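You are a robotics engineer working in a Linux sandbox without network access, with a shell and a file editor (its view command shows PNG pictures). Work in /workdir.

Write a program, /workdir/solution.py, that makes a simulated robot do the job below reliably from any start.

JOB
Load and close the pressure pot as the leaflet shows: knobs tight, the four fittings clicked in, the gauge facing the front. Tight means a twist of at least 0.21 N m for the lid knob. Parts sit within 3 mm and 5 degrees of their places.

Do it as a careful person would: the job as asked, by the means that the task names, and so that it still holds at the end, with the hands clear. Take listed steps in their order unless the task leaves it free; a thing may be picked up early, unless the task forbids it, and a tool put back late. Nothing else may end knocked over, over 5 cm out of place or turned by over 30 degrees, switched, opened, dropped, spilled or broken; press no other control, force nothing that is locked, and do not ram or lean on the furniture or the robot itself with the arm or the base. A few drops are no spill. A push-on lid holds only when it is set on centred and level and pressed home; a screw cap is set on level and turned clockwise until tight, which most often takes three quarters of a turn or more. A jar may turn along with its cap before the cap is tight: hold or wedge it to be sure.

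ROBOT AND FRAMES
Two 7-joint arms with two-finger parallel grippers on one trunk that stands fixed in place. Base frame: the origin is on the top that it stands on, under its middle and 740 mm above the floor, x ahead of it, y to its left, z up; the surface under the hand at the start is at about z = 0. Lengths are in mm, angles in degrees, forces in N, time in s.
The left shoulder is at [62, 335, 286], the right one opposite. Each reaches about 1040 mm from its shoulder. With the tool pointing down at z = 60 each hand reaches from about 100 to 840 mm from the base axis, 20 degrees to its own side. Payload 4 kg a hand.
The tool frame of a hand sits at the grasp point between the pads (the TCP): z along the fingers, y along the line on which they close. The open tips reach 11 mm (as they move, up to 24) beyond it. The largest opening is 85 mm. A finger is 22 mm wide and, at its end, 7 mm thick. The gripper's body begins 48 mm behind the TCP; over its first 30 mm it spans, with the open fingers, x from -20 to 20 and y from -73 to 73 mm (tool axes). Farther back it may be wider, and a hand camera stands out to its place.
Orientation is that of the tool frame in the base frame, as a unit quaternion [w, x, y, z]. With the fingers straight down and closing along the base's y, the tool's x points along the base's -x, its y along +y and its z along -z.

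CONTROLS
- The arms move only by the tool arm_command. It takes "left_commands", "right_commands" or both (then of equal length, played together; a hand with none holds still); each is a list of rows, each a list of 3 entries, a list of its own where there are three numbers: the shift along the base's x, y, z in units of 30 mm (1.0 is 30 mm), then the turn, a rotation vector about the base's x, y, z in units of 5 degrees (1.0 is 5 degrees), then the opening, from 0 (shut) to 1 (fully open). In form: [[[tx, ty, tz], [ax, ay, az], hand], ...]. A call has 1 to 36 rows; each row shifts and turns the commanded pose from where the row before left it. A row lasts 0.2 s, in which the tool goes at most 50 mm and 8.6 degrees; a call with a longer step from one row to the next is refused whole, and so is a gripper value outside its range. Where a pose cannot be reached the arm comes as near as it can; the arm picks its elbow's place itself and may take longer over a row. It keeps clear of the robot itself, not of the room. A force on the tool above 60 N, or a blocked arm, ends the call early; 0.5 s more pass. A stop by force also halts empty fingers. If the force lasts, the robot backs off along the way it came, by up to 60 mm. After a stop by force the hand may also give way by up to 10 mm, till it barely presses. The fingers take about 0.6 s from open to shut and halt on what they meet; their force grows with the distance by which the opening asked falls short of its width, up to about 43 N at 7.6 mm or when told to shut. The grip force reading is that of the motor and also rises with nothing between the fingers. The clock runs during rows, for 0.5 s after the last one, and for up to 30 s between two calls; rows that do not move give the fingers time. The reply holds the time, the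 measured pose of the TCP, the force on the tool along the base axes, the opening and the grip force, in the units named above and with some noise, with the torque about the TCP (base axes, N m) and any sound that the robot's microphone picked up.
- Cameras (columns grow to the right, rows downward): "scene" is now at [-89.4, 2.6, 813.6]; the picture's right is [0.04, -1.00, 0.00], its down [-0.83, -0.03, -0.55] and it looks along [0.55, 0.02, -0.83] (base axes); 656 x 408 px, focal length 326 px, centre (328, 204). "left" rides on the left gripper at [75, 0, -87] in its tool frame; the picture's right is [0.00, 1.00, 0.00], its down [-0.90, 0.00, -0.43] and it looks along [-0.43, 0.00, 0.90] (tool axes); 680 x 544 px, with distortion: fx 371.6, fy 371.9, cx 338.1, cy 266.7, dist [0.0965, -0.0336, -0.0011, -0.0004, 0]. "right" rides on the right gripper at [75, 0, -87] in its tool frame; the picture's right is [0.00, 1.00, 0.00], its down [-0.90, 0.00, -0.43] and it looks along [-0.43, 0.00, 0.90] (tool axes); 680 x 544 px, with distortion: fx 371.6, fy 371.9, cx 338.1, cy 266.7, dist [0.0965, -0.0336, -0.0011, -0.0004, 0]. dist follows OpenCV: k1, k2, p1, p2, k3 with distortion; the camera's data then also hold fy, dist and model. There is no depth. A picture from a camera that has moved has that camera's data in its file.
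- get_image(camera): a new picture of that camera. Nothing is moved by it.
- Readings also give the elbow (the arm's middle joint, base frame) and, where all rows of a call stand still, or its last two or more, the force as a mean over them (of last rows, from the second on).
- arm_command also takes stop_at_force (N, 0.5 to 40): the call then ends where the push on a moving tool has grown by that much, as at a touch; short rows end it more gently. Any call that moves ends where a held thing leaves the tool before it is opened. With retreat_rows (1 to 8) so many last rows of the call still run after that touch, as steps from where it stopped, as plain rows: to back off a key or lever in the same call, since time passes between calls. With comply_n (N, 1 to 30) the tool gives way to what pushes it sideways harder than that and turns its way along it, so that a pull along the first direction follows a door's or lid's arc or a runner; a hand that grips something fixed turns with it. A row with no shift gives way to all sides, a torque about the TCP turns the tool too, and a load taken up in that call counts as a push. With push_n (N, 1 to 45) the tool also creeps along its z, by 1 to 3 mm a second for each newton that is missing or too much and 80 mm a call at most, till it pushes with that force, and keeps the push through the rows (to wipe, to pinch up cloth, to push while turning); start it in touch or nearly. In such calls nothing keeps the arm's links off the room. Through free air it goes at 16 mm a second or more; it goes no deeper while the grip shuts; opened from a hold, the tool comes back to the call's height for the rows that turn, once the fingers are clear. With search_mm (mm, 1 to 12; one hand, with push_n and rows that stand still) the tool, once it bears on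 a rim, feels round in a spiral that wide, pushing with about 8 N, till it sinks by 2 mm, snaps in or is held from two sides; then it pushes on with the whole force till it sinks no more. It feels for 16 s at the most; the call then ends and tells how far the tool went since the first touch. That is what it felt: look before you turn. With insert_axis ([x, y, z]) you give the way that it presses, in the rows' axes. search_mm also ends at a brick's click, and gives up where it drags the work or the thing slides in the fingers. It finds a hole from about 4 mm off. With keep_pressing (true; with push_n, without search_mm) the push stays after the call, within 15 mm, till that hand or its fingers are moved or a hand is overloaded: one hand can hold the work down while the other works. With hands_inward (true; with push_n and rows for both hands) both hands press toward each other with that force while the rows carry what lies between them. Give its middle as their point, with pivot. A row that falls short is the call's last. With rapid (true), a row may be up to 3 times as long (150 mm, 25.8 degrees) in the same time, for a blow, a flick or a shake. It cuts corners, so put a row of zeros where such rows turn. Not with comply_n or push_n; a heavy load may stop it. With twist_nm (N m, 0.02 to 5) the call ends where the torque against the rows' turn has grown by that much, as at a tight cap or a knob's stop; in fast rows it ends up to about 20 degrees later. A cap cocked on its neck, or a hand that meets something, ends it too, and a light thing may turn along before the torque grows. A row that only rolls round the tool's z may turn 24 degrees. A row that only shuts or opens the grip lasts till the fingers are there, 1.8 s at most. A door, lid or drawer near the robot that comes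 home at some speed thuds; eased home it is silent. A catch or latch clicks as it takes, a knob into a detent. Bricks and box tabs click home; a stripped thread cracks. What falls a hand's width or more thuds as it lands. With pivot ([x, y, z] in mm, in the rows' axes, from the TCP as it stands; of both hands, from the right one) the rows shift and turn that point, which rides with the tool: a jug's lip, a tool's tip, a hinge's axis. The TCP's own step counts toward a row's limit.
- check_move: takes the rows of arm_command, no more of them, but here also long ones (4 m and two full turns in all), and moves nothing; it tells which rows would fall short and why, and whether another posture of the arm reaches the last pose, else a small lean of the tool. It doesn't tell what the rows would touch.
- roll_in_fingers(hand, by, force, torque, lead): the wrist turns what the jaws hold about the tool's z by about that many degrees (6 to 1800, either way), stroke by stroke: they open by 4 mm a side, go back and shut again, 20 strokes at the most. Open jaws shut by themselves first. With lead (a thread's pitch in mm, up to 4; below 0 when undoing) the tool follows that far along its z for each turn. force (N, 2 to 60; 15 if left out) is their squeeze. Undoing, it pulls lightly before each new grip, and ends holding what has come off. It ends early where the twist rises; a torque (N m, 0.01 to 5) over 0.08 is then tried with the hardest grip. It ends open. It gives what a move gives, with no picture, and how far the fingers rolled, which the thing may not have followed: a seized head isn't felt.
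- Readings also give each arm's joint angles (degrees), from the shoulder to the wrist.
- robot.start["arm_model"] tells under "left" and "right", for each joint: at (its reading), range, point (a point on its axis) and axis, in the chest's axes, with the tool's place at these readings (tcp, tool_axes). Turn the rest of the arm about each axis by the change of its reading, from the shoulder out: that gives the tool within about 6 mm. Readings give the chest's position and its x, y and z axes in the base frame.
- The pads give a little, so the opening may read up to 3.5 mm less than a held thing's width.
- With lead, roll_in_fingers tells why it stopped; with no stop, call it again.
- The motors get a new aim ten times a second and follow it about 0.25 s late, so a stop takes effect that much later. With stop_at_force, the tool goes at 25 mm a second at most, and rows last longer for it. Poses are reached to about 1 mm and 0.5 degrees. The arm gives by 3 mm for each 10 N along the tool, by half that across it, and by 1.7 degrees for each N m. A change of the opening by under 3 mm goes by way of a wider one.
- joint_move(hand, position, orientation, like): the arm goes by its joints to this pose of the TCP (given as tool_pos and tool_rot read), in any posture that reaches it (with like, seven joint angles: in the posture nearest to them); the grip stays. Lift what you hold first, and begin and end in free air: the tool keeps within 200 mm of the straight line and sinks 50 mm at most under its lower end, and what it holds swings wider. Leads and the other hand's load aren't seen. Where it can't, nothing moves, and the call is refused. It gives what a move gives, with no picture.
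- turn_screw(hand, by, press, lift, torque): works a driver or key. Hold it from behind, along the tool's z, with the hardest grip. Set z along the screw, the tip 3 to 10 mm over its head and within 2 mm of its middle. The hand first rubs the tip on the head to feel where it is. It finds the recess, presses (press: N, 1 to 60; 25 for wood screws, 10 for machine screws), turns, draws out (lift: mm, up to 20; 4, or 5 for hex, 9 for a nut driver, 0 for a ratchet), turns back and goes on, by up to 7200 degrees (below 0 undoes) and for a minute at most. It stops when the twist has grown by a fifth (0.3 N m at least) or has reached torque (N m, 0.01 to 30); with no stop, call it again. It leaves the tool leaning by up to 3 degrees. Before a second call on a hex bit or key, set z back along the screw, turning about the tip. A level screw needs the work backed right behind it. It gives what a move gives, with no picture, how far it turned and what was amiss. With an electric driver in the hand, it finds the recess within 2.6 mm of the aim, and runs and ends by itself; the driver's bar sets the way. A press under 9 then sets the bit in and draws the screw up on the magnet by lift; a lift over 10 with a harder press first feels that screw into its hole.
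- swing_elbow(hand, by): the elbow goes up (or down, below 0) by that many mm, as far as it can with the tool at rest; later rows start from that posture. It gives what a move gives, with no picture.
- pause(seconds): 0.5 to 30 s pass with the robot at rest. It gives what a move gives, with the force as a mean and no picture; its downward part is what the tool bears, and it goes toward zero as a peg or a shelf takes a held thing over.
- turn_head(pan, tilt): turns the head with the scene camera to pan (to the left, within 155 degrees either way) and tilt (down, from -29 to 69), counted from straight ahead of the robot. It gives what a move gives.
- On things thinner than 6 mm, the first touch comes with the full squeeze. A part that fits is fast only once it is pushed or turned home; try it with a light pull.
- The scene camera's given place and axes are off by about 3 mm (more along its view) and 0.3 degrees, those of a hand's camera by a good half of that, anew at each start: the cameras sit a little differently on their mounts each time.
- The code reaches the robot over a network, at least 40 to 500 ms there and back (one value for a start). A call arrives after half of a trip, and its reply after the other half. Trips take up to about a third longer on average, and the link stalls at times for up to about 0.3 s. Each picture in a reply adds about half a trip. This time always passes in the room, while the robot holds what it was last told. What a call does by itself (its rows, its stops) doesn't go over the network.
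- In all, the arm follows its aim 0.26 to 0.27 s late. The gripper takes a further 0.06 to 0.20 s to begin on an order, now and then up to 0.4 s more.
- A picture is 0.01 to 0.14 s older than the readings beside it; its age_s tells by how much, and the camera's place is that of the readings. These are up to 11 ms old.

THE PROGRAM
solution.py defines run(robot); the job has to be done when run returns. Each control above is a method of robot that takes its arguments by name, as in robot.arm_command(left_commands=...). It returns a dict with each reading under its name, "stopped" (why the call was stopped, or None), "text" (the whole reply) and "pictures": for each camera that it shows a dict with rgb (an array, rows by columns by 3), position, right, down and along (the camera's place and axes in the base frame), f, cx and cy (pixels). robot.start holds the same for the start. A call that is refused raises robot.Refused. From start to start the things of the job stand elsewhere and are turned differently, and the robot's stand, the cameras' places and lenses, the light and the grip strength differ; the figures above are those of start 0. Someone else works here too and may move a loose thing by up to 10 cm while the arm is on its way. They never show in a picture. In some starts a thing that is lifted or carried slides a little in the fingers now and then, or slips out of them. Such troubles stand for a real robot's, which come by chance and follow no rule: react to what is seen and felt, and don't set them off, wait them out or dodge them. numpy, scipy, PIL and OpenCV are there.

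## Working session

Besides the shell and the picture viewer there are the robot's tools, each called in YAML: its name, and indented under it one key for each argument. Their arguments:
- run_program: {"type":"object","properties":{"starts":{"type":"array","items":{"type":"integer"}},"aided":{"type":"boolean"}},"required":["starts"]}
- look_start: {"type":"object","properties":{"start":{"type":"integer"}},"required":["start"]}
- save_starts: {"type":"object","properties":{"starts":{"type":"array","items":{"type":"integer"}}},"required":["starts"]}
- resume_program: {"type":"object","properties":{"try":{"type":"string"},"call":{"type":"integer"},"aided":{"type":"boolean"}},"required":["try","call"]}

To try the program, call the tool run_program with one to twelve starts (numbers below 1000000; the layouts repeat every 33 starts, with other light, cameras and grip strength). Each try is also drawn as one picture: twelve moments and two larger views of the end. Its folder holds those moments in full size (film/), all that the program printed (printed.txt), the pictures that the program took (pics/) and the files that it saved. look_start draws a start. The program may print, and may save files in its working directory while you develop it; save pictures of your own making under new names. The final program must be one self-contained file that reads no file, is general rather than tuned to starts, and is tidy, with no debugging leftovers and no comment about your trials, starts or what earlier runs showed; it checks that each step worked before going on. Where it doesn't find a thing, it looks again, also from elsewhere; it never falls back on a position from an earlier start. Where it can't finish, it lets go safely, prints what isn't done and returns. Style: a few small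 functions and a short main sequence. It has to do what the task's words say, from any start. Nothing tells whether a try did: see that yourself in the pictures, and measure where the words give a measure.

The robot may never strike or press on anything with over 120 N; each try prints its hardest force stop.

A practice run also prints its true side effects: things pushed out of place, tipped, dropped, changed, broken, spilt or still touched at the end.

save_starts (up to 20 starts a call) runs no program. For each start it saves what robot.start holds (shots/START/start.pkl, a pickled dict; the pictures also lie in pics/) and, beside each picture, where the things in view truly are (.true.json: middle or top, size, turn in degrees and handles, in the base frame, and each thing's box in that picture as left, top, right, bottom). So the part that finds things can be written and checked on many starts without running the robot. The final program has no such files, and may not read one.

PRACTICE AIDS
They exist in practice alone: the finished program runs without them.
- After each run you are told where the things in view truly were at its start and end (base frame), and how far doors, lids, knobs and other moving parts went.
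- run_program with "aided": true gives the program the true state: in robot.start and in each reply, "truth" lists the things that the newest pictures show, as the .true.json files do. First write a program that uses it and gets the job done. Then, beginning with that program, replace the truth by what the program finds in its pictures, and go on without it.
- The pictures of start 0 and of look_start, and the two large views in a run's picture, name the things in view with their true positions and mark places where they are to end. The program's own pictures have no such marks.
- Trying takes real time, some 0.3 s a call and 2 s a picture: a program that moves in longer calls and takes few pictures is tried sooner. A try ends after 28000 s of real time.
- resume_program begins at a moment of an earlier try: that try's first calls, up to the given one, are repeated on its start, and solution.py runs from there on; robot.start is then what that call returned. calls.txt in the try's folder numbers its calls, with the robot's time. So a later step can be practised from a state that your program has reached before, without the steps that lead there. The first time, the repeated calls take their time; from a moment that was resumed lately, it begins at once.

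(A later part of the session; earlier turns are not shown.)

```bash
cd /workdir; cat src/a_geometry.py src/b_shapes.py
```

```text
"""Loads and closes the pressure pot. Lengths in mm, angles in degrees, poses as 4x4 matrices in the base frame."""
import contextlib
import itertools
from dataclasses import dataclass

import cv2
import numpy as np
from scipy.optimize import least_squares
from scipy.spatial import ConvexHull
from scipy.spatial.transform import Rotation

inv, norm = np.linalg.inv, np.linalg.norm


# ---------------------------------------------------------------- poses

def shift(x=0.0, y=0.0, z=0.0):
    T = np.eye(4)
    T[:3, 3] = x, y, z
    return T


def turn(axis, angle):
    i, j = {'x': (1, 2), 'y': (2, 0), 'z': (0, 1)}[axis]
    T = np.eye(4)
    T[i, i] = T[j, j] = np.cos(np.radians(angle))
    T[j, i] = np.sin(np.radians(angle))
    T[i, j] = -T[j, i]
    return T


def motion(step):
    """The pose for a shift (first three numbers) and a rotation vector (last three)."""
    T = shift(*step[:3])
    T[:3, :3] = cv2.Rodrigues(np.radians(np.asarray(step[3:], float)))[0]
    return T


def difference(a, b):
    """The shift and the rotation vector, in base axes, that take pose a to pose b."""
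    return np.r_[b[:3, 3] - a[:3, 3], Rotation.from_matrix(b[:3, :3] @ a[:3, :3].T).as_rotvec(degrees=True)]


def nudged(T, step):
    """Pose T shifted and turned about its own origin, in base axes."""
    return shift(*T[:3, 3]) @ motion(step) @ shift(*-T[:3, 3]) @ T


def apply(T, points):
    return np.asarray(points, float) @ T[:3, :3].T + T[:3, 3]


def heading(vector):
    return np.degrees(np.arctan2(vector[1], vector[0]))


def angle_between(a, b):
    return np.degrees(np.arccos(np.clip(a @ b / norm(a) / norm(b), -1, 1)))


# ---------------------------------------------------------------- shapes

COLOURS = 'unseen blue green crimson red orange yellow brass wood black white grey shade table'.split()
PALE = ' white grey shade table'
PLAIN = PALE + ' black blue'


class Solid:
    """A convex piece of a thing. Its look is 'expected colours / tolerated colours'."""

    def __init__(self, look, points, facing=None):
        self.look, self.points, self.facing = look, np.array(points, float), facing
        expected, tolerated = (part.split() for part in look.split('/'))
        self.match = np.array([0] + [1 if c in expected else 0 if c in tolerated else -1 for c in COLOURS[1:]])

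    def placed(self, T):
        return Solid(self.look, apply(T, self.points), None if self.facing is None else T[:3, :3] @ self.facing)


def circle(r, at=(0, 0), n=32):
    a = np.linspace(0, 2 * np.pi, n, endpoint=False)
    return np.c_[r * np.cos(a), r * np.sin(a)] + at


def rectangle(a, b, chamfer=0, at=(0, 0)):
    corner = (a, b - chamfer), (a - chamfer, b)
    return np.array([(i * x, j * y) for i in (-1, 1) for j in (-1, 1) for x, y in corner]) + at


def prism(look, outline, *heights):
    return Solid(look, [(x, y, z) for z in heights for x, y in outline])


def lathe(look, *profile, at=(0, 0)):
    return Solid(look, [(x, y, z) for z, r in profile for x, y in circle(r, at)])


def rod(look, r, bottom, top, at=(0, 0)):
    return lathe(look, (bottom, r), (top, r), at=at)


def cap(look, r, bottom, top, chamfer):
    return lathe(look, (bottom, r), (top - chamfer, r), (top, r - chamfer))


def stem(r):
    return lathe(BRASS + ' shade', (0, r - 1.2), (1.5, r), (12, r))


def face(look, outline, z):
    """A flat marking, seen from above only."""
    return Solid(look, [(x, y, z) for x, y in outline], np.array([0.0, 0.0, 1.0]))


def surface(solids, spacing):
    """Points all over the solids, about this far apart."""
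    found = []
    for points in (solid.points for solid in solids if solid.facing is None):
        for a, b, c in points[ConvexHull(points).simplices]:
            n = int(max(norm(b - a), norm(c - a)) / spacing) + 1
            u, v = np.tril_indices(n + 1)
            found.append(a + np.outer(n - u, b - a) / n + np.outer(v, c - a) / n)
    found = np.vstack(found)
    return found[np.unique(np.round(found / spacing) @ [1, 1e3, 1e6], return_index=True)[1]]


def corners(boxes):
    return np.reshape(boxes, (-1, 3, 2))[:, range(3), list(itertools.product((0, 1), repeat=3))].reshape(-1, 3)


STUDS = [78 * turn('z', a)[:2, 0] for a in (180, 70, -70)]
SOCKETS = {'regulator': (-23, 32.8), 'valve': (-23, -32.8), 'gauge': (40, 0)}
DIAL = shift(z=46) @ turn('y', -90)
LOBES = circle(16.5 + 1.5 * np.cos(np.linspace(0, 12 * np.pi, 48, endpoint=False)), n=48)
STEEL, BRASS, HOLE = 'grey white /', 'brass yellow / wood orange black', '/ wood brass yellow' + PLAIN

# The front of the pot and of the lid, and the face of the gauge, look along their own -x.
SHAPES = {
    'robot': [rod('/' + PLAIN, 48, 0, 130), rod('/' + PLAIN, 25, 130, 800, (-45, 0))]
             + [rod('/' + PLAIN, 50, 0, 340, (60, y)) for y in (-330, 330)],
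    'pot': [prism('blue / grey black white', rectangle(75, 75, 10), 0, 8), rod('/' + PLAIN, 52, 8, 118)]
           + [prism(STEEL, [(60, -14), (60, 14), (87, 10), (87, -10)], 116, 128).placed(turn('z', heading(s)))
              for s in STUDS]
           + [rod(STEEL, 65.6, 118, 128), rod('white grey /', 52, 128, 131.5), face('black blue / grey', circle(48), 131.5)]
           + [rod('grey white / black shade', 4, 128, 160.5, s) for s in STUDS],
    'leaflet': [prism('/' + PLAIN, rectangle(92, 200, at=(102, 0)), 0, 3)]
               + [solid.placed(turn('y', -60)) for solid in (prism('/' + PLAIN, rectangle(50, 210, at=(52, 0)), -3, 0),
                                                             prism('/' + PLAIN, rectangle(100, 210, at=(202, 0)), -3, 0),
                                                             face('white grey /' + PLAIN, rectangle(50, 210, at=(52, 0)), 0),
                                                             face('blue / black', rectangle(29, 30, at=(52, -100)), .1))],
    'block': [prism('/' + PALE, rectangle(28, 28, 5), 0, 86), face('white / grey', rectangle(28, 28, 5), 86),
              face('black shade / grey', circle(12.5), 86)],
    'rack': [prism('/' + PALE, rectangle(88, 28, 7), 0, 25), face('white / grey', rectangle(88, 28, 7), 25)],
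    'stand': [rod('black / grey', 32, 0, 6), rod('/' + PALE, 8, 6, 140)],
    'bottle': [rod('/ orange brass yellow wood' + PALE, 28, 0, 70), lathe('white / grey table shade', (70, 28), (81, 28), (95, 16)),
               rod('white / grey table shade', 16, 95, 113), face('black grey shade /', circle(13), 113)],
    'strainer': [rod('black shade grey / blue', 11.5, 0, 83), rod('yellow / brass wood', 16.6, 83, 95),
                 face('/ black yellow brass wood', circle(12), 95)],
    'seal': [prism('red / orange crimson', [r * turn('z', a + b)[:2, 0] for r in (53, 63) for b in (0, 7.5, 15)], 0, 7)
             for a in range(0, 360, 15)],
    'lid': [prism('blue / white grey', np.vstack([circle(66, n=48)] + [circle(13, s) for s in STUDS]), 0, 8)]
           + [face(HOLE, circle(5, s), 8) for s in STUDS]
           + [rod(BRASS + ' grey shade', r, 8, 22, at) for r, at in zip((10.5, 11, 10), SOCKETS.values())]
           + [rod('grey white / blue black', 13, 8, 38)],
    'knob': [rod('brass yellow wood / black orange shade', 9, 0, 9),
             Solid('black / grey wood', [(s * x, s * y, z) for z, s in ((9, .85), (11, 1), (20, 1), (23, .85)) for x, y in LOBES])],
    'tube': [rod('/ blue' + PALE, 3, 0, 128), rod(BRASS, 9.5, 128, 136), cap('orange / red brass wood black', 8, 136, 156, 1.5)],
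    'regulator': [stem(4.5), rod('shade grey /' + PLAIN, 11, 12, 32), cap('green / black', 12.8, 32, 52, 2)],
    'valve': [stem(5.5), rod(BRASS, 10, 12, 40), cap('crimson red / black', 7.7, 40, 48, 1)],
    'gauge': [stem(3.5), prism(BRASS, rectangle(7, 7), 12, 25),
              rod('black / grey', 21.5, -11, 11).placed(DIAL), face('white grey / table shade', circle(18.5), 11).placed(DIAL)],
}
VERTICES = {name: np.vstack([s.points for s in solids]) for name, solids in SHAPES.items()}
SURFACES = {name: surface(solids, {'robot': 15, 'leaflet': 10, 'pot': 5, 'lid': 5}.get(name, 3.5)) for name, solids in SHAPES.items()}
SURFACES['pot'] = SURFACES['pot'][norm(SURFACES['pot'][:, :2], axis=1) > 47]

# How each thing is searched for: the colours, place and radius of its most telling patch; the turns about its
# own z that look different; the ways, other than upright, in which it may lie (axis, tilt and turn about its z).
SIGNS = {
    'pot': ('black blue', (0, 0, 131), 48, range(0, 360, 10), ()),
    'leaflet': ('blue', (26, -100, 45), 30, range(0, 360, 10), ()),
    'lid': ('blue', (0, 0, 8), 75, range(0, 360, 15), ()),
    'seal': ('red', (0, 0, 5), 66, [0], ()),
    'rack': ('white', (0, 0, 25), 60, range(0, 180, 10), ()),
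    'block': ('white', (0, 0, 86), 30, range(0, 90, 15), ()),
    'bottle': ('white', (0, 0, 90), 26, [0], [('y', 90)]),
    'stand': ('black', (0, 0, 6), 32, [0], ()),
    'strainer': ('yellow', (0, 0, 90), 17, [0], [('y', 86)]),
    'tube': ('orange', (0, 0, 148), 9, [0], [('y', 87)]),
    'regulator': ('green', (0, 0, 43), 13, [0], [('y', 88)]),
    'valve': ('crimson red', (0, 0, 45), 8, [0], [('y', 90)]),
    'gauge': ('black white', (0, 0, 46), 20, range(0, 360, 20), [('y', 83), ('y', -83), ('x', 65), ('x', -65)]),
    'knob': ('black', (0, 0, 17), 17, range(0, 60, 20), [('y', 58, 30), ('y', 90, 30), ('y', 180)]),
}
FIXTURES = 'pot', 'leaflet', 'rack', 'block', 'stand'
HOLDER_HEIGHT = {'tube': 12, 'seal': 12, 'lid': 6}
HIDDEN_WHEN_SUNK = {'bottle': 2, 'strainer': 1, 'tube': 1, 'regulator': 1, 'valve': 1, 'gauge': 1}


@dataclass(eq=False)
class Thing:
    """A thing at a pose. It is sunk once it has been put in or on the pot."""
    name: str
    pose: np.ndarray
    sunk: bool = False

    def at(self, pose):
        return Thing(self.name, pose, self.sunk)

    @property
    def solids(self):
        return SHAPES[self.name][HIDDEN_WHEN_SUNK.get(self.name, 0) * self.sunk:]

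    @property
    def points(self):
        return apply(self.pose, VERTICES[self.name])

    @property
    def centre(self):
        return apply(self.pose, np.vstack([solid.points for solid in self.solids]).mean(0))

    @property
    def bottom(self):
        return self.points[:, 2].min()

    @property
    def tilt(self):
        return angle_between(self.pose[:3, 2], np.array([0, 0, 1]))


def rests(name):
    """The thing as it may stand or lie on the level z = 0."""
    yield Thing(name, np.eye(4))
    for axis, tilt, *spin in SIGNS[name][4]:
        pose = turn(axis, tilt) @ turn('z', sum(spin))
        yield Thing(name, shift(z=-Thing(name, pose).bottom) @ pose)


def tip_reach(width):
    """How far the finger tips stand beyond the TCP at this opening."""
    return np.sqrt(57.15 ** 2 - (min(width, 85) / 2 - 6) ** 2) - 33


def finger_boxes(width):
    """Boxes (x0, x1, y0, y1, z0, z1 in the tool frame) round both fingers, the links and the palm."""
    y, z = width / 2, tip_reach(width)
    half = [(-11, 11, y, y + 7, z - 38, z), (-11, 11, y, y + 13, z - 38, z - 7), (-19, 19, y, y + 27, z - 56, z - 34),
            (-19, 19, min(y, 20), min(y + 45, 73), -48, min(z - 48, -30))]
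    return half + [(a, b, -d, -c, e, f) for a, b, c, d, e, f in half] + [(-20, 20, -62 - y / 4, 62 + y / 4, -92, -48)]
```

```bash
cd /workdir; cat src/c_vision.py
```

```text
# ---------------------------------------------------------------- seeing

CAMERA = np.array([75, 0, -87])
MOUNT = shift(*CAMERA) @ turn('y', -25.5) @ turn('z', 90)


def colour_classes(rgb):
    """The index in COLOURS of each pixel, with the table's beige as the reference for light and colour cast."""
    samples = rgb[::6, ::6].reshape(-1, 3) + 1.0
    warm, gold = np.log(samples[:, :2] / samples[:, 1:]).T
    beige = (samples.min(1) > 45) & (samples.max(1) < 254) & (abs(warm - .11) < .14) & (abs(gold - .26) < .16)
    table = np.array([175, 158, 130])
    if beige.sum() > 50:
        table = np.median(samples[beige & (abs(gold - np.percentile(gold[beige], 85, method='lower')) < .045)], 0)
    r, g, b = np.log(cv2.GaussianBlur(rgb, (0, 0), .7) * np.float32([200, 182, 145] / table) + 8).transpose(2, 0, 1)
    light, warm, gold = (r + g + b) / 3, r - g, g - b
    tests = [(warm + gold < -.22) & (gold < -.07), (warm < -.17) & (gold > .15), (warm > .42) & (gold < .15),
             (warm > .42) & (gold < .47), warm > .42, (gold > .55) & (warm < .23), gold > .55, (gold > .3) & (warm > .13),
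             light < 4.4, (gold < .16) & (light > 5.1), gold < .16, light < 4.95]
    return np.select(tests, np.arange(1, 13), 13).astype(np.uint8)


def fill(canvas, uv, value):
    cv2.fillConvexPoly(canvas, cv2.convexHull(np.int32(uv * 16 + .5)), value, cv2.LINE_8, 4)


class View:
    """An undistorted picture of a hand camera. The pixels of the hand itself count as unseen."""

    def __init__(self, picture, arm):
        self.arm, self.tool = arm, arm.pose
        self.K = np.array([[picture['f'], 0, picture['cx']], [0, picture['fy'], picture['cy']], [0, 0, 1]])
        self.adjust()
        maps = cv2.initUndistortRectifyMap(self.K, np.array(picture['dist']), None, self.K, picture['rgb'].shape[1::-1], cv2.CV_32FC1)
        self.rgb = cv2.remap(picture['rgb'], *maps, cv2.INTER_CUBIC)
        self.classes = cv2.remap(colour_classes(picture['rgb']), *maps, cv2.INTER_NEAREST)
        hand = np.zeros_like(self.classes)
        for box in finger_boxes(arm.width) + [(-32, 32, -38, 38, -92, -48)]:
            fill(hand, self.project(apply(self.tool, corners(box))), 1)
        dark = np.isin(self.classes, [COLOURS.index(c) for c in ('black', 'grey', 'shade')])
        self.classes[cv2.dilate(np.uint8(dark) & cv2.dilate(hand, np.ones((11, 11))), None) > 0] = 0
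        self.open = self.classes

    def adjust(self):
        self.pose = self.tool @ self.arm.mount
        self.matrix = self.K @ inv(self.pose)[:3]

    def project(self, points):
        p = points @ self.matrix[:, :3].T + self.matrix[:, 3]
        return p[..., :2] / np.maximum(p[..., 2:], 4)

    def layers(self, thing):
        """The thing's solids with their pixels, the hindmost first."""
        eye = apply(inv(thing.pose), self.pose[:3, 3])
        shown = [s for s in thing.solids if s.facing is None or (eye - s.points[0]) @ s.facing > 0]
        shown.sort(key=lambda s: -abs(s.points[:, 2].mean() - eye[2]))
        return [(s, self.project(apply(thing.pose, s.points))) for s in shown]

    def shows(self, point, margin=0):
        u, v = self.project(point)
        return -margin < u < self.rgb.shape[1] + margin and -margin < v < self.rgb.shape[0] + margin

    def discount(self, things):
        """Sets self.open to the colour classes without the pixels that these known things explain."""
        self.open = self.classes.copy()
        for solid, uv in (layer for thing in things for layer in self.layers(thing)):
            low, high = np.clip([uv.min(0) - 2, uv.max(0) + 3], 0, self.rgb.shape[1::-1]).astype(int)
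            part = self.open[low[1]:high[1], low[0]:high[0]]
            if part.size:
                mask = np.zeros_like(part)
                fill(mask, uv - low, 1)
                part[(cv2.dilate(mask, None) > 0) & (solid.match[part] >= 0)] = 0


def agreement(thing, views):
    """How well the thing's colours are borne out, and how much of it is seen, both summed over the views."""
    total, centre = np.zeros(2), thing.centre
    for view in (v for v in views if v.shows(centre, 60)):
        layers = view.layers(thing)
        every = np.vstack([uv for _, uv in layers])
        low, scale = every.min(0), 56 / np.ptp(every, axis=0).max()
        seen = cv2.warpAffine(view.open, np.c_[scale * np.eye(2), 8 - scale * low], (72, 72), flags=cv2.INTER_NEAREST)
        label = np.zeros_like(seen)
        for k, (_, uv) in enumerate(layers, 1):
            fill(label, (uv - low) * scale + 8, k)
        match = np.array([np.zeros(len(COLOURS))] + [s.match for s, _ in layers])
        telling = (match.max(1) > 0)[label]
        around = seen[(cv2.dilate(label, None, iterations=6) > 0) & (cv2.dilate(label, None, iterations=2) == 0)]
        clutter = np.mean((around > 0) & (around < COLOURS.index('shade')) & (around != COLOURS.index('wood')))
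        score, share = np.array([match[label, seen].sum(), np.sum(telling & (seen > 0))]) / max(telling.sum(), 50)
        total += max(score - clutter * share * (not thing.sunk), -share / 4), share
    return total


def outline(thing, view):
    """Points on the thing's visible edges: each with its place on the thing, outward normal, inner and outer match."""
    layers, label, found = view.layers(thing), np.zeros_like(view.open), []
    spacing = np.clip(np.ptp(np.vstack([uv for _, uv in layers]), axis=0).max() / 40, 1.5, 5)
    for k, (solid, uv) in enumerate(layers, 1):
        fill(label, uv, k)
        a = cv2.convexHull(np.float32(uv), returnPoints=False)[:, 0]
        b = np.roll(a, -1)
        length = norm(uv[b] - uv[a], axis=1) + 1e-9
        at = np.interp(np.arange(0, length.sum(), max(spacing, length.sum() / 400)), np.r_[0, length.cumsum()], np.arange(len(a) + 1))
        e = np.minimum(at.astype(int), len(a) - 1)
        points = solid.points[a[e]] + (solid.points[b[e]] - solid.points[a[e]]) * (at - e)[:, None]
        found.append((points, (uv[b] - uv[a])[e, ::-1] * [1, -1] / length[e, None], np.full(len(e), k)))
    points, normals, k = (np.concatenate(column) for column in zip(*found))
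    uv = view.project(apply(thing.pose, points))
    inner, outer = sample(label, uv[:, None] + normals[:, None] * [[-1.2], [2]], cv2.INTER_NEAREST).T
    looks = np.array([''] + [s.look for s, _ in layers])
    match = np.array([np.zeros(len(COLOURS))] + [s.match for s, _ in layers])
    keep = (inner == k) & (outer < k) & (looks[outer] != looks[k]) & (np.maximum(match[k], match[outer]).max(1) > 0)
    return points[keep], normals[keep], match[k[keep]], match[outer[keep]]


def sample(image, uv, how):
    return cv2.remap(image, np.float32(uv), None, how)


def edges(thing, view, reach):
    """Pairs the thing's outline with the picture's edges within reach (mm): points, normals, pixels, weights, reach."""
    points, normals, inner, outer = outline(thing, view)
    if not len(points):
        return points, normals, normals, np.zeros(0), 1
    reach = np.clip(reach * view.K[0, 0] / norm(thing.centre - view.pose[:3, 3]), 2, 45)
    s = np.arange(-round(reach) - 2, round(reach) + 2.1, .5)
    line = view.project(apply(thing.pose, points))[:, None] + normals[:, None] * s[:, None]
    colour = sum(sample(view.rgb, line + k * normals[:, None, ::-1] * [1, -1], cv2.INTER_CUBIC) / 3 for k in (-1, 0, 1))
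    slope = np.pad(norm(colour[:, 2:] - colour[:, :-2], axis=2), ((0, 0), (1, 1)))
    seen, rows = sample(view.open, line, cv2.INTER_NEAREST), np.arange(len(points))
    inside, outside = seen[:, :-8], seen[:, 8:]
    fits = (np.array([.03, .5, 1])[inner[rows[:, None], inside].astype(int) + 1] * (inside > 0)
            * np.array([.1, 1, 1])[outer[rows[:, None], outside].astype(int) + 1]
            * np.where(inner[rows[:, None], outside] > 0, .3, 1) * np.where(outside > 0, 1, .3))
    before, here, after = slope[:, 3:-5], slope[:, 4:-4], slope[:, 5:-3]
    merit = fits * np.sqrt(here) * (here >= np.maximum(before, after)) * (here > 8) * np.exp(-(s[4:-4] / reach) ** 2)
    best = rows, merit.argmax(1)
    offset = .25 * (before[best] - after[best]) / np.minimum(before[best] - 2 * here[best] + after[best], -1e-6)
    pixels = line[:, 4:-4][best] + normals * np.clip(offset, -.25, .25)[:, None]
    keep = seen[:, len(s) // 2 - 3] > 0
    return points[keep], normals[keep], pixels[keep], (fits[best] * (merit[best] > .6))[keep], reach


def misfit(pose, view, pairs):
    points, normals, pixels, weights, reach = pairs
    return np.sum((view.project(apply(pose, points)) - pixels) * normals, 1) * np.sqrt(weights) * 4 / reach


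def support(thing, views):
    """The share of the thing's visible outline along which the pictures show a fitting edge."""
    pairs = [edges(thing, view, 1)[3] for view in views if view.shows(thing.centre, 60)]
    return sum(map(np.sum, pairs)) / max(sum(map(len, pairs)), 20)


def fitted(thing, views, spread, reaches=(4, 2, 1), about=None):
    """The thing moved onto its edges. spread: how far it may be off in each shift and turn of the frame 'about'."""
    about = shift(*thing.centre) if about is None else about
    views, local, x = [v for v in views if v.shows(thing.centre, 60)], inv(about) @ thing.pose, np.zeros(6)
    for reach in reaches:
        pairs = [edges(thing.at(about @ motion(x * spread) @ local), view, reach) for view in views]

        def residuals(x):
            return np.concatenate([misfit(about @ motion(x * spread) @ local, *each) for each in zip(views, pairs)] + [x])

        x = least_squares(residuals, x, loss=cauchy_but_last(6), max_nfev=10, ftol=1e-3).x
    return thing.at(about @ motion(x * spread) @ local)


def calibrate(arms, views, pot):
    """Finds together where exactly the pot is and how each camera sits on its mount."""
    spread, x, guess = np.r_[10, 10, .01, .01, .01, 5, ([1.7] * 3 + [.17] * 3) * len(arms)], np.zeros(6 + 6 * len(arms)), pot.pose

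    def adopt(x):
        step, *mounts = (x * spread).reshape(-1, 6)
        pot.pose = guess @ motion(step)
        for arm, mount in zip(arms, mounts):
            arm.mount = MOUNT @ motion(mount)
        for view in views:
            view.adjust()

    def residuals(x):
        adopt(x)
        return np.concatenate([misfit(pot.pose, *each) for each in zip(views, pairs)] + [x])

    for reach in (7, 4, 2, 1, 1):
        pairs = [edges(pot, view, reach) for view in views]
        adopt(x := least_squares(residuals, x, loss=cauchy_but_last(len(x)), max_nfev=10).x)


def cauchy_but_last(n):
    """A robust loss for least_squares that leaves its last n residuals, the priors, quadratic."""
    def loss(z):
        rho = np.array([np.log1p(z), 1 / (1 + z), np.zeros_like(z)])
        rho[:2, -n:] = z[-n:], np.ones(n)
        return rho
    return loss


def votes(views, colours, height):
    """The cells of a level plane, and for each the share of the views that see one of these colours there."""
    grid = np.array([[3.0, 0, 0], [0, 3, -720], [0, 0, height], [0, 0, 1]])
    wanted = np.float32([c in colours.split() for c in COLOURS])
    seen = [cv2.warpPerspective(v.open, v.matrix @ grid, (370, 480), flags=cv2.INTER_NEAREST | cv2.WARP_INVERSE_MAP) for v in views]
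    cells = np.dstack([*np.meshgrid(np.arange(370), np.arange(480)), np.ones((480, 370))]) @ grid[:3].T
    return cells, sum(wanted[s] for s in seen) / (sum(np.float32(s > 0) for s in seen) + .7)


def patches(views, colours, height, radius):
    """The few points of a level plane where the views most agree on a patch of these colours and this radius."""
    cells, share = votes(views, colours, height)
    n = round(radius / 2)
    distance = 3 * np.hypot(*np.ogrid[-n:n + 1, -n:n + 1])
    core, rim = distance <= radius, (distance > radius) & (distance <= 1.5 * radius)
    response = cv2.filter2D(share ** 2, -1, core / core.sum() - rim / rim.sum())
    peaks = (response == cv2.dilate(response, np.ones((n + 1, n + 1)))) & (response > max(.01, response.max() / 5))
    return cells[peaks][np.argsort(-response[peaks])[:6]]


def guesses(name, views, level):
    """For each way the thing may lie on a surface at this level, and each likely spot, the poses to try there."""
    colours, sign, radius, yaws, _ = SIGNS[name]
    for rest in rests(name):
        pose = shift(z=level + HOLDER_HEIGHT.get(name, 0) * (rest.tilt < 1)) @ rest.pose
        x, y, z = apply(pose, sign)
        for spot in patches(views, colours, z, radius):
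            yield [rest.at(shift(*spot[:2]) @ turn('z', yaw) @ shift(-x, -y) @ pose)
                   for yaw in (range(0, 360, 20) if 1 < rest.tilt < 179 else yaws)]


def settled(thing, views, reach=4):
    """The thing fitted to the views; resting as it would on the table unless the pictures clearly show otherwise."""
    name, reaches = thing.name, np.geomspace(reach, 1, 4 + int(reach / 10))
    if name in FIXTURES:
        return fitted(thing, views, (50, 50, .01, .01, .01, 20), reaches)
    free = fitted(thing, views, (20, 20, 4, 5, 5, 20), reaches)
    rest = min(rests(name), key=lambda rest: abs(rest.tilt - free.tilt))
    askew, lying = abs(rest.tilt - free.tilt), 1 < rest.tilt < 179
    if askew > {'lid': 1.5, 'seal': 3}.get(name, 40) or (name == 'gauge' and lying):
        return free
    rest.pose = turn('z', heading(free.pose[:3, 2 * lying])) @ rest.pose
    rest.pose[:3, 3] += apply(free.pose, SIGNS[name][1]) - apply(rest.pose, SIGNS[name][1])
    rest = fitted(rest, views, (20, 20, 4, .01, .01, 20), reaches[1:])
    for level in (0, 12) if name in HOLDER_HEIGHT else (0,):
        if -5 < rest.bottom - level < 2.5:
            rest = fitted(rest.at(shift(z=level - rest.bottom) @ rest.pose), views, (20, 20, .01, .01, .01, 20), reaches[1:])
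    return free if askew > 4 and evidence(free, views) > 1.15 * evidence(rest, views) else rest


def evidence(thing, views):
    return merit(thing, views) * support(thing, views)


def confirmed(thing, views):
    """Whether colours and edges bear the thing out, in more than one view."""
    score, seen = agreement(thing, views)
    return seen > 1.1 and score > .3 * seen and support(thing, views) > .4


def refuted(thing, views, share=.3):
    score, seen = agreement(thing, views)
    return seen > .4 * min(len(views), 2) and score < share * seen


def merit(thing, views):
    return agreement(thing, views)[0] * (1 if thing.tilt < 12 else .85)


def climbed(thing, views, size):
    """The thing slid and turned on its support, in ever finer steps, to where its colours fit best."""
    best = merit(thing, views)
    for step in size / np.array([6, 12, 24]):
        moves = [shift(*(turn('z', heading(thing.pose[:3, 1]) + a)[:3, 0] * step)) for a in (0, 180, 90, 270)]
        moves += [shift(*thing.centre) @ turn('z', a * step / size) @ shift(*-thing.centre) for a in (-60, 60)]
        for move in moves * 2:
            while (score := merit(trial := thing.at(move @ thing.pose), views)) > best + .005:
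                thing, best = trial, score
    return thing


def best_fit(groups, views):
    """The best of groups of guessed poses after fitting, or None if the pictures bear none of them out."""
    leaders = []
    for group in groups:
        scores = np.array([merit(thing, views) for thing in group])
        tops = (scores >= np.roll(scores, 1)) & (scores >= np.roll(scores, -1))
        leaders += [(scores[i], group[i]) for i in np.argsort(-scores) if tops[i]][:3]
    leaders.sort(key=lambda leader: -leader[0])
    fits = []
    for score, thing in leaders[:6]:
        size = np.ptp(VERTICES[thing.name][:, :2], axis=0).max()
        if score > leaders[0][0] / 3:
            fits.append(settled(climbed(thing, views, np.clip(size, 30, 200)), views, max(size / 16, 4)))
    return max((thing for thing in fits if confirmed(thing, views)), key=lambda thing: evidence(thing, views), default=None)


def find(name, views, known, levels=(0,), hints=()):
    """Searches the views for a thing that is none of the known ones."""
    for view in views:
        view.discount(known)
    return best_fit([group for level in levels for group in guesses(name, views, level)] + [[hint] for hint in hints], views)
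```

```bash
cd /workdir; cat src/d_arm.py src/e_plan.py
```

```text
# ---------------------------------------------------------------- arms

DOWN = turn('y', 180)
UP = np.array([0, 0, 1.0])
UPPER_ARM, FOREARM, HAND = 421, 314, 309.5
HAND_BOXES = [(-40, 40, -40, 40, -245, -92), (-59, 99, -22, 22, -142, -81), (27, 80, -50, 50, -168, -139),
              (-53, 53, -53, 53, -360, -245)]
TRAVEL_LEVEL = 290
STILL = np.zeros(6)


class Failed(Exception):
    """A step did not work out."""


class Arm:
    """One arm with its hand and camera. What it holds is a thing whose pose is in the tool's frame."""

    def __init__(self, robot, side):
        self.robot, self.side, self.sign, self.reply = robot, side, 1 if side == 'left' else -1, robot.start
        self.shoulder = np.array([60, 330 * self.sign, 286])
        self.rest = shift(300, 480 * self.sign, 430) @ turn('z', 90 * self.sign) @ DOWN
        self.mount, self.opening = MOUNT, 85
        self.held, self.held_width, self.heard = None, 0, ''

    @property
    def pose(self):
        T = shift(*self.reply[self.side + '_tool_pos'])
        T[:3, :3] = Rotation.from_quat(np.roll(self.reply[self.side + '_tool_rot'], -1)).as_matrix()
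        return T

    @property
    def width(self):
        return self.reply[self.side + '_grip_width']

    @property
    def twist(self):
        """The torque against a clockwise turn."""
        return self.reply[self.side + '_torque'][2]

    def frames(self, joints):
        """The frames of the upper arm, the forearm and the tool at these joint angles."""
        j1, j2, j3, j4, j5, j6, j7 = joints * np.array([self.sign, 1] * 3 + [self.sign])
        upper = shift(*self.shoulder) @ turn('z', -j1) @ turn('y', j2)
        fore = upper @ shift(z=UPPER_ARM) @ turn('z', j3) @ turn('y', j4)
        return upper, fore, fore @ shift(z=FOREARM) @ turn('z', j5) @ turn('y', j6) @ shift(z=HAND) @ turn('z', j7 + 180)

    def posture(self, pose):
        """The joint angles for a tool pose, with the elbow up."""
        wrist = apply(pose, (0, 0, -HAND)) - self.shoulder
        j4 = np.arccos(np.clip((wrist @ wrist - UPPER_ARM ** 2 - FOREARM ** 2) / (2 * UPPER_ARM * FOREARM), -1, 1))
        j2 = angle_between(wrist, UP) - heading((UPPER_ARM + FOREARM * np.cos(j4), FOREARM * np.sin(j4)))
        R = (turn('z', heading(wrist)) @ turn('y', j2 + np.degrees(j4))).T @ pose @ turn('z', 180)
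        side = 1 if R[0, 2] >= 0 else -1
        j5, j6, j7 = heading(side * R[:2, 2]), side * angle_between(R[:3, 2], UP), heading(side * R[2, :2] * [-1, 1])
        return np.array([-heading(wrist), j2, 0, np.degrees(j4), j5, j6, j7]) * ([self.sign, 1] * 3 + [self.sign])

    def strain(self, pose):
        """A cost that grows near the joints' limits and the wrist's singularity; infinite out of reach."""
        j1, j2, _, j4, j5, j6, j7 = self.posture(pose)
        room = np.array([125 - abs(j1), j2 + 40, j4 - 15, 141 - j4, 105 - abs(j5), 112 - abs(j6), abs(j6), 160 - abs(j7)])
        return np.inf if room.min() < 0 else np.sum(np.maximum(1 - room / 30, 0) ** 2)

    def within_reach(self, pose):
        """The pose, drawn level toward the shoulder as far as need be."""
        x, y, z = apply(pose, (0, 0, -HAND)) - self.shoulder
        excess = max(0, 1 - np.sqrt(max(722 ** 2 - z ** 2, 0) / (x * x + y * y)))
        return shift(-x * excess, -y * excess) @ pose

    def lowest(self, pose):
        points = corners(finger_boxes(0) + finger_boxes(self.opening) + HAND_BOXES)
        return apply(pose, points if self.held is None else np.vstack([points, self.held.points]))[:, 2].min()

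    def raised(self, pose, level=TRAVEL_LEVEL):
        """The pose lifted above the level; leaning less and farther from the shoulder if the joints call for that."""
        outward, axis = (pose[:3, 3] - self.shoulder) * [1, 1, 0], np.cross(UP, pose[:3, 2])
        easing = np.r_[outward * 120 / norm(outward), axis * angle_between(pose[:3, 2], -UP) / (norm(axis) + 1e-9)]
        for share in np.linspace(0, 1, 6):
            high = nudged(pose, easing * share)
            high = self.within_reach(shift(z=max(0, level - self.lowest(high))) @ high)
            if self.strain(high) < np.inf:
                break
        return high

    def sweep(self, start, goal, count):
        """Tool poses along the way that the joints take from start to goal."""
        return [self.frames(joints)[2] for joints in np.linspace(self.posture(start), self.posture(goal), count + 1)[1:]]

    def call(self, control, **arguments):
        """Runs a control and tells whether it was stopped. Fails if what the hand held is gone."""
        self.reply = control(**arguments)
        self.heard += ' '.join(line for line in self.reply['text'].splitlines() if line.startswith('heard'))
        if self.held and (self.width < self.held_width / 3 or 'left the tool' in str(self.reply['stopped'])):
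            name = self.held.name
            self.grip(self.held_width + 20)
            raise Failed(f'the {name} slipped out of the fingers')
        return bool(self.reply['stopped'])

    def command(self, steps, **options):
        rows = [[(step[:3] / 30).tolist(), (step[3:] / 5).tolist(), self.opening / 85] for step in np.array(steps, float)]
        return any(self.call(self.robot.arm_command, **{self.side + '_commands': rows[i:i + 36]}, **options)
                   for i in range(0, len(rows), 36))

    def grip(self, opening):
        if opening > 0:
            self.held = None
        self.opening = float(min(opening, 85))
        self.command([STILL])

    def slide(self, goal, pace=40, **options):
        """Moves in a straight line, by pace mm a row, and tells whether it was stopped."""
        step = difference(self.pose, goal)
        count = int(max(norm(step[:3]) / pace, norm(step[3:]) / 8)) + 1
        return self.command([step / count] * count + [STILL] * 2, **options)

    def move(self, goal, pace=40, **options):
        if self.slide(goal, pace, **options) or norm(difference(self.pose, goal)[:3]) > 12:
            raise Failed(f'the {self.side} arm was held up')

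    def creep(self, goal, force=8):
        """Moves exactly to the goal; fails at the first touch."""
        self.move(goal, 5, stop_at_force=force)
        self.settle(goal)

    def settle(self, goal):
        for _ in range(3):
            if norm((step := difference(self.pose, goal))[:3]) > .5:
                self.command([step * .75, STILL, STILL])

    def fly(self, goal):
        """Moves by the joints, in pieces short enough for the way to be known."""
        pieces = int(norm(np.diff([pose[:3, 3] for pose in [self.pose] + self.sweep(self.pose, goal, 6)], axis=0), axis=1).sum() / 450) + 1
        for pose in self.sweep(self.pose, goal, pieces)[:-1] + [goal]:
            try:
                self.swing(pose)
            except self.robot.Refused:
                self.unwind()
                for between in self.sweep(self.pose, pose, 4)[:-1] + [pose]:
                    self.move(between)

    def swing(self, pose):
        quaternion = np.roll(Rotation.from_matrix(pose[:3, :3]).as_quat(), 1)
        if self.call(self.robot.joint_move, hand=self.side, position=pose[:3, 3].tolist(),
                     orientation=quaternion.tolist(), like=self.posture(pose).tolist()):
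            raise Failed(f'the {self.side} arm was held up')

    def unwind(self):
        """Returns to the elbow-up posture if straight moves have led the arm out of it."""
        if np.abs(self.posture(self.pose) - self.reply[self.side + '_joint angles']).max() > 70:
            with contextlib.suppress(self.robot.Refused):
                self.swing(self.pose)

    def look(self):
        return View(self.robot.get_image(camera=self.side)['pictures'][self.side], self)


def viewpoint(target, distance, yaw, slant):
    """The tool pose whose camera sees the target clear of the fingers, at this slant from the vertical."""
    return (shift(*target) @ turn('z', yaw) @ turn('y', -slant) @ shift(z=distance)
            @ turn('y', 13) @ DOWN @ shift(*-CAMERA))


# ---------------------------------------------------------------- planning

class Scene:
    """What is known of the table: the fixed things, the loose ones, and the parts that are in their places."""

    def __init__(self, robot):
        self.arms = [Arm(robot, 'left'), Arm(robot, 'right')]
        self.fixed, self.loose, self.placed = [Thing('robot', np.eye(4))], [], []
        self.wood, self.busy, self.spare = np.zeros((0, 3)), self.arms[1], None

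    @property
    def headroom(self):
        """How low an empty hand may fly: over anything that someone may have moved, or that is not yet known."""
        return 190 if self.named('leaflet') else TRAVEL_LEVEL

    def things(self, but=None):
        return [thing for thing in self.fixed + self.loose + self.placed if thing is not but]

    def named(self, name):
        return next((thing for thing in self.things() if thing.name == name), None)

    def other(self, arm):
        return self.arms[arm is self.arms[0]]


class Obstacles:
    """Points on everything that an arm must keep clear of, with the other arm at rest."""

    def __init__(self, scene, arm, but=None):
        other = scene.other(arm)
        links = [prism('/', rectangle(r, r), *span).placed(frame) for frame, r, span in zip(
            other.frames(other.posture(other.rest)), (55, 55, 90), ((0, UPPER_ARM + 50), (0, FOREARM + 50), (-HAND, 20)))]
        clouds = [apply(thing.pose, SURFACES[thing.name]) for thing in scene.things(but)] + [scene.wood, surface(links, 15)]
        self.arm, self.count = arm, len(clouds)
        self.owners = np.repeat(np.arange(len(clouds)), [len(cloud) for cloud in clouds])
        self.points = np.float32([*np.vstack(clouds).T, np.ones(len(self.owners))])

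    def crowding(self, poses, width, limit=np.inf):
        """A cost that grows as the hand or forearm nears the table or any obstacle; infinite at a touch or the limit."""
        gaps, hand = np.full(self.count + 1, 35, np.float32), np.float32(finger_boxes(width) + HAND_BOXES)
        for pose in poses:
            forearm = self.arm.frames(self.arm.posture(pose))[1], np.float32([(-50, 50, -50, 50, 0, FOREARM)])
            for frame, boxes in ((pose, hand), forearm):
                local, low, high = np.float32(inv(frame)[:3]) @ self.points, boxes.T[::2, :, None], boxes.T[1::2, :, None]
                near = np.flatnonzero(((local > low.min(1) - 35) & (local < high.max(1) + 35)).all(0))
                local = local.take(near, 1)[:, None]
                np.minimum.at(gaps, self.owners[near], np.maximum(low - local, local - high).max(0).min(0))
            gaps[-1] = min(gaps[-1], apply(pose, corners(hand))[:, 2].min())
            if gaps.min() < -1 or (cost := np.sum(6 / (gaps + 2) - 6 / 37)) >= limit:
                return np.inf
        return cost

    def risk(self, way, width, limit=np.inf):
        """The cost of moving in straight lines through these poses and on up to the travelling level."""
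        strain = max(self.arm.strain(pose) for pose in way)
        if strain >= limit:
            return np.inf
        return strain + self.crowding(self.path(way), width, limit - strain)

    def path(self, way):
        yield way[0]
        for start, end in zip(way, way[1:] + [self.arm.raised(way[-1])]):
            step = difference(start, end)
            yield from (nudged(start, step * share) for share in np.linspace(0, 1, int(norm(step[:3]) / 25) + 2)[1:])


def grip_pose(point, width, lean=0, below=np.inf, beside=np.inf):
    """The tool's pose in a part's frame. The finger tips reach no farther than so much below and beside the point."""
    along, across = np.abs(turn('z', lean)[:2, 0]) + 1e-9
    depth = max(min((below - 11 * across) / along, (beside - 11 * along) / across), 0)
    return shift(*point) @ turn('y', lean) @ DOWN @ shift(z=depth - tip_reach(width))


def holds(height, width, spins, leans, cost=0, radius=0, **reach):
    """Ways to hold a part at this height: for each lean about the closing line a cost, the width, and the tool's poses."""
    return [(cost + (lean / 25) ** 2, width, [turn('z', spin) @ grip_pose((0, side, height), width, lean, **reach) for spin in spins])
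            for lean in sorted({*leans, *np.negative(leans)}) for side in {-radius, radius}]


ALL_ROUND, FLATS, LOBE_TIPS = range(0, 360, 15), range(0, 360, 60), range(30, 360, 60)
STEEP, FLAT = (0, 15, 30, 45, 60), (45, 60, 75, 90)
HOLDS = {
    'bottle': holds(108, 32, ALL_ROUND, STEEP, below=11),
    'strainer': holds(91, 33, ALL_ROUND, STEEP, below=6.5) + holds(89, 33, ALL_ROUND, FLAT[1:], 1, beside=13),
    'seal': holds(5, 10.5, ALL_ROUND, [0], radius=58, below=3.5) + holds(5, 10.5, ALL_ROUND, [10], 10, radius=58, below=5.5),
    'lid': holds(33, 24, np.arange(22.5, 360, 45), STEEP, below=10),
    'knob': holds(16, 31.5, FLATS, STEEP, below=9) + holds(16, 36, LOBE_TIPS, STEEP[1:] + FLAT, 3, below=12, beside=11)
            + holds(13, 31.5, FLATS, [120], -15, beside=0),
    'tube': holds(149, 16, ALL_ROUND, STEEP, below=11) + holds(145, 16, ALL_ROUND, FLAT, 1, beside=7),
    'regulator': holds(42, 25.6, ALL_ROUND, STEEP, below=14) + holds(41, 25.6, ALL_ROUND, FLAT, 1, beside=9.5),
    'valve': holds(32, 20, ALL_ROUND, STEEP, below=13) + holds(29, 20, ALL_ROUND, FLAT, 1, beside=7.5),
    'gauge': holds(50, 22, (90, 270), STEEP + FLAT, below=14, beside=14) + holds(46, 43, (0, 180), STEEP, 1, below=10)
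             + holds(46, 43, (0, 180), FLAT, 2, beside=8),
}
# For each part: the height of its foot in its place, how far it sinks from being free to there, how far above its
# place it may be let go, and how far off it may then look.
SEATS = {'bottle': (8, 124, 18, 2.8), 'strainer': (38.3, 83, 15, 4.5), 'seal': (128, 4, 12, 2.5), 'lid': (135, 26, 11, 2.5),
         'knob': (147.7, 13, 8, 5), 'tube': (45, 128, 0, 4.5), **dict.fromkeys(SOCKETS, (145, 12, 0, 4.5))}
KEYED, CLICKING = ('lid', 'gauge'), ('tube', *SOCKETS)


@dataclass
class Plan:
    cost: float
    arm: Arm = None
    width: float = None
    grip: np.ndarray = None
    retreat: np.ndarray = None
    target: np.ndarray = None


def way_out(arm, pose, lift, direction=UP):
    """The pose, the pose lifted, and a pose well clear of the surroundings."""
    lifted = shift(z=lift) @ pose
    return [pose, lifted, arm.within_reach(shift(*direction * 55) @ lifted)]


def lift_for(thing):
    """How far straight up the thing must go to be free of whatever it may stand in."""
    return max(15, SEATS[thing.name][1] + 8 if thing.tilt < 20 else 0)


def best_plan(scene, thing, target, tried=(), start=None):
    """The safest arm and grip that serve both for picking the thing up and for putting it at the target, or None.
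    Grasps like those tried before cost more. With start, the thing is taken to be there."""
    around, thing = [Obstacles(scene, arm, thing) for arm in scene.arms], thing if start is None else thing.at(start)
    choices = [(cost + (obstacles.arm is not scene.busy) / 2, obstacles, width, grips)
               for obstacles in around for cost, width, all_grips in HOLDS[thing.name]
               for grips in ([[grip] for grip in all_grips] if thing.name in KEYED else [all_grips])]
    best, lift = Plan(40), lift_for(thing)
    for cost, obstacles, width, grips in sorted(choices, key=lambda choice: choice[0]):
        arm, picks = obstacles.arm, []
        for grip in grips:
            if (grasp := thing.pose @ grip)[2, 2] < -.4 and cost < best.cost:
                repeats = sum(np.sum(grasp[:3, :3] * earlier[:3, :3]) > 2.8 for earlier in tried)
                picks += [(2 * repeats + extra, way_out(arm, grasp, lift, retreat), grip, retreat)
                          for extra, retreat in [(0, UP), (3, -grasp[:3, 2])][:1 + (lift < 40)]]
        pick_cost, pick = cheapest(obstacles, picks, width + 11, best.cost - cost)
        if pick:
            puts = [(0, way_out(arm, shift(z=3) @ target @ grip, SEATS[thing.name][1] + 6), target @ grip) for grip in grips]
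            put_cost, put = cheapest(obstacles, puts, width + 8, best.cost - cost - pick_cost)
            if put:
                best = Plan(cost + pick_cost + put_cost, arm, width, *pick[2:], put[2] @ inv(pick[2]))
    return best if best.arm else None


def spare_poses(scene, thing):
    """Poses on the spare spot in which the thing lies as it does now."""
    centred = shift(*-thing.centre[:2], -thing.bottom) @ thing.pose
    return [shift(*scene.spare) @ turn('z', yaw) @ centred for yaw in range(0, 360, 30)]


def any_plan(scene, thing, target, tried):
    """A good plan to the target or else, if that is safer, to a pose from which the thing can be gripped better."""
    direct = best_plan(scene, thing, target, tried)
    if direct and direct.cost < 20:
        return direct
    stops = [target @ turn('z', yaw) for yaw in (180, 90, 270) if thing.name == 'gauge']
    stops += [pose for rest in rests(thing.name) if rest.tilt < 179 and (rest.tilt > 1 or thing.name not in CLICKING)
              for pose in spare_poses(scene, rest)[::2]]
    for stop in stops:
        if (plan := best_plan(scene, thing, stop, tried)) and plan.cost < (direct.cost - 3 if direct else np.inf):
            if (onward := best_plan(scene, thing, target, start=stop)) and onward.cost < 20:
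                return plan
    return direct


def cheapest(obstacles, options, width, limit):
    """Of options (a cost, a way, and more) the one with the least cost and risk, if that is under the limit."""
    best = None
    for option in options:
        if (cost := option[0] + obstacles.risk(option[1], width, limit - option[0] - .05)) < limit:
            limit, best = cost, option
    return limit, best


def travel(scene, arm, goal):
    """Takes the tool to the goal: directly if there is ample room, else over the top of everything."""
    if arm is not scene.busy:
        cross(scene, scene.busy, scene.busy.rest)
    scene.busy = arm
    cross(scene, arm, goal)


def cross(scene, arm, goal):
    direct = [arm.pose] + arm.sweep(arm.pose, goal, 20)
    if min(map(arm.lowest, direct)) > (TRAVEL_LEVEL if arm.held else scene.headroom):
        if Obstacles(scene, arm).crowding(direct, 85) < .01:
            arm.unwind()
            return arm.fly(goal)
    for level in TRAVEL_LEVEL + np.array([0, 40, 80]):
        start, end = arm.raised(arm.pose, level), arm.raised(goal, level)
        if min(map(arm.lowest, arm.sweep(start, end, 10))) > TRAVEL_LEVEL - 10:
            break
    arm.move(start)
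    arm.unwind()
    arm.fly(end)
    arm.move(goal)
```

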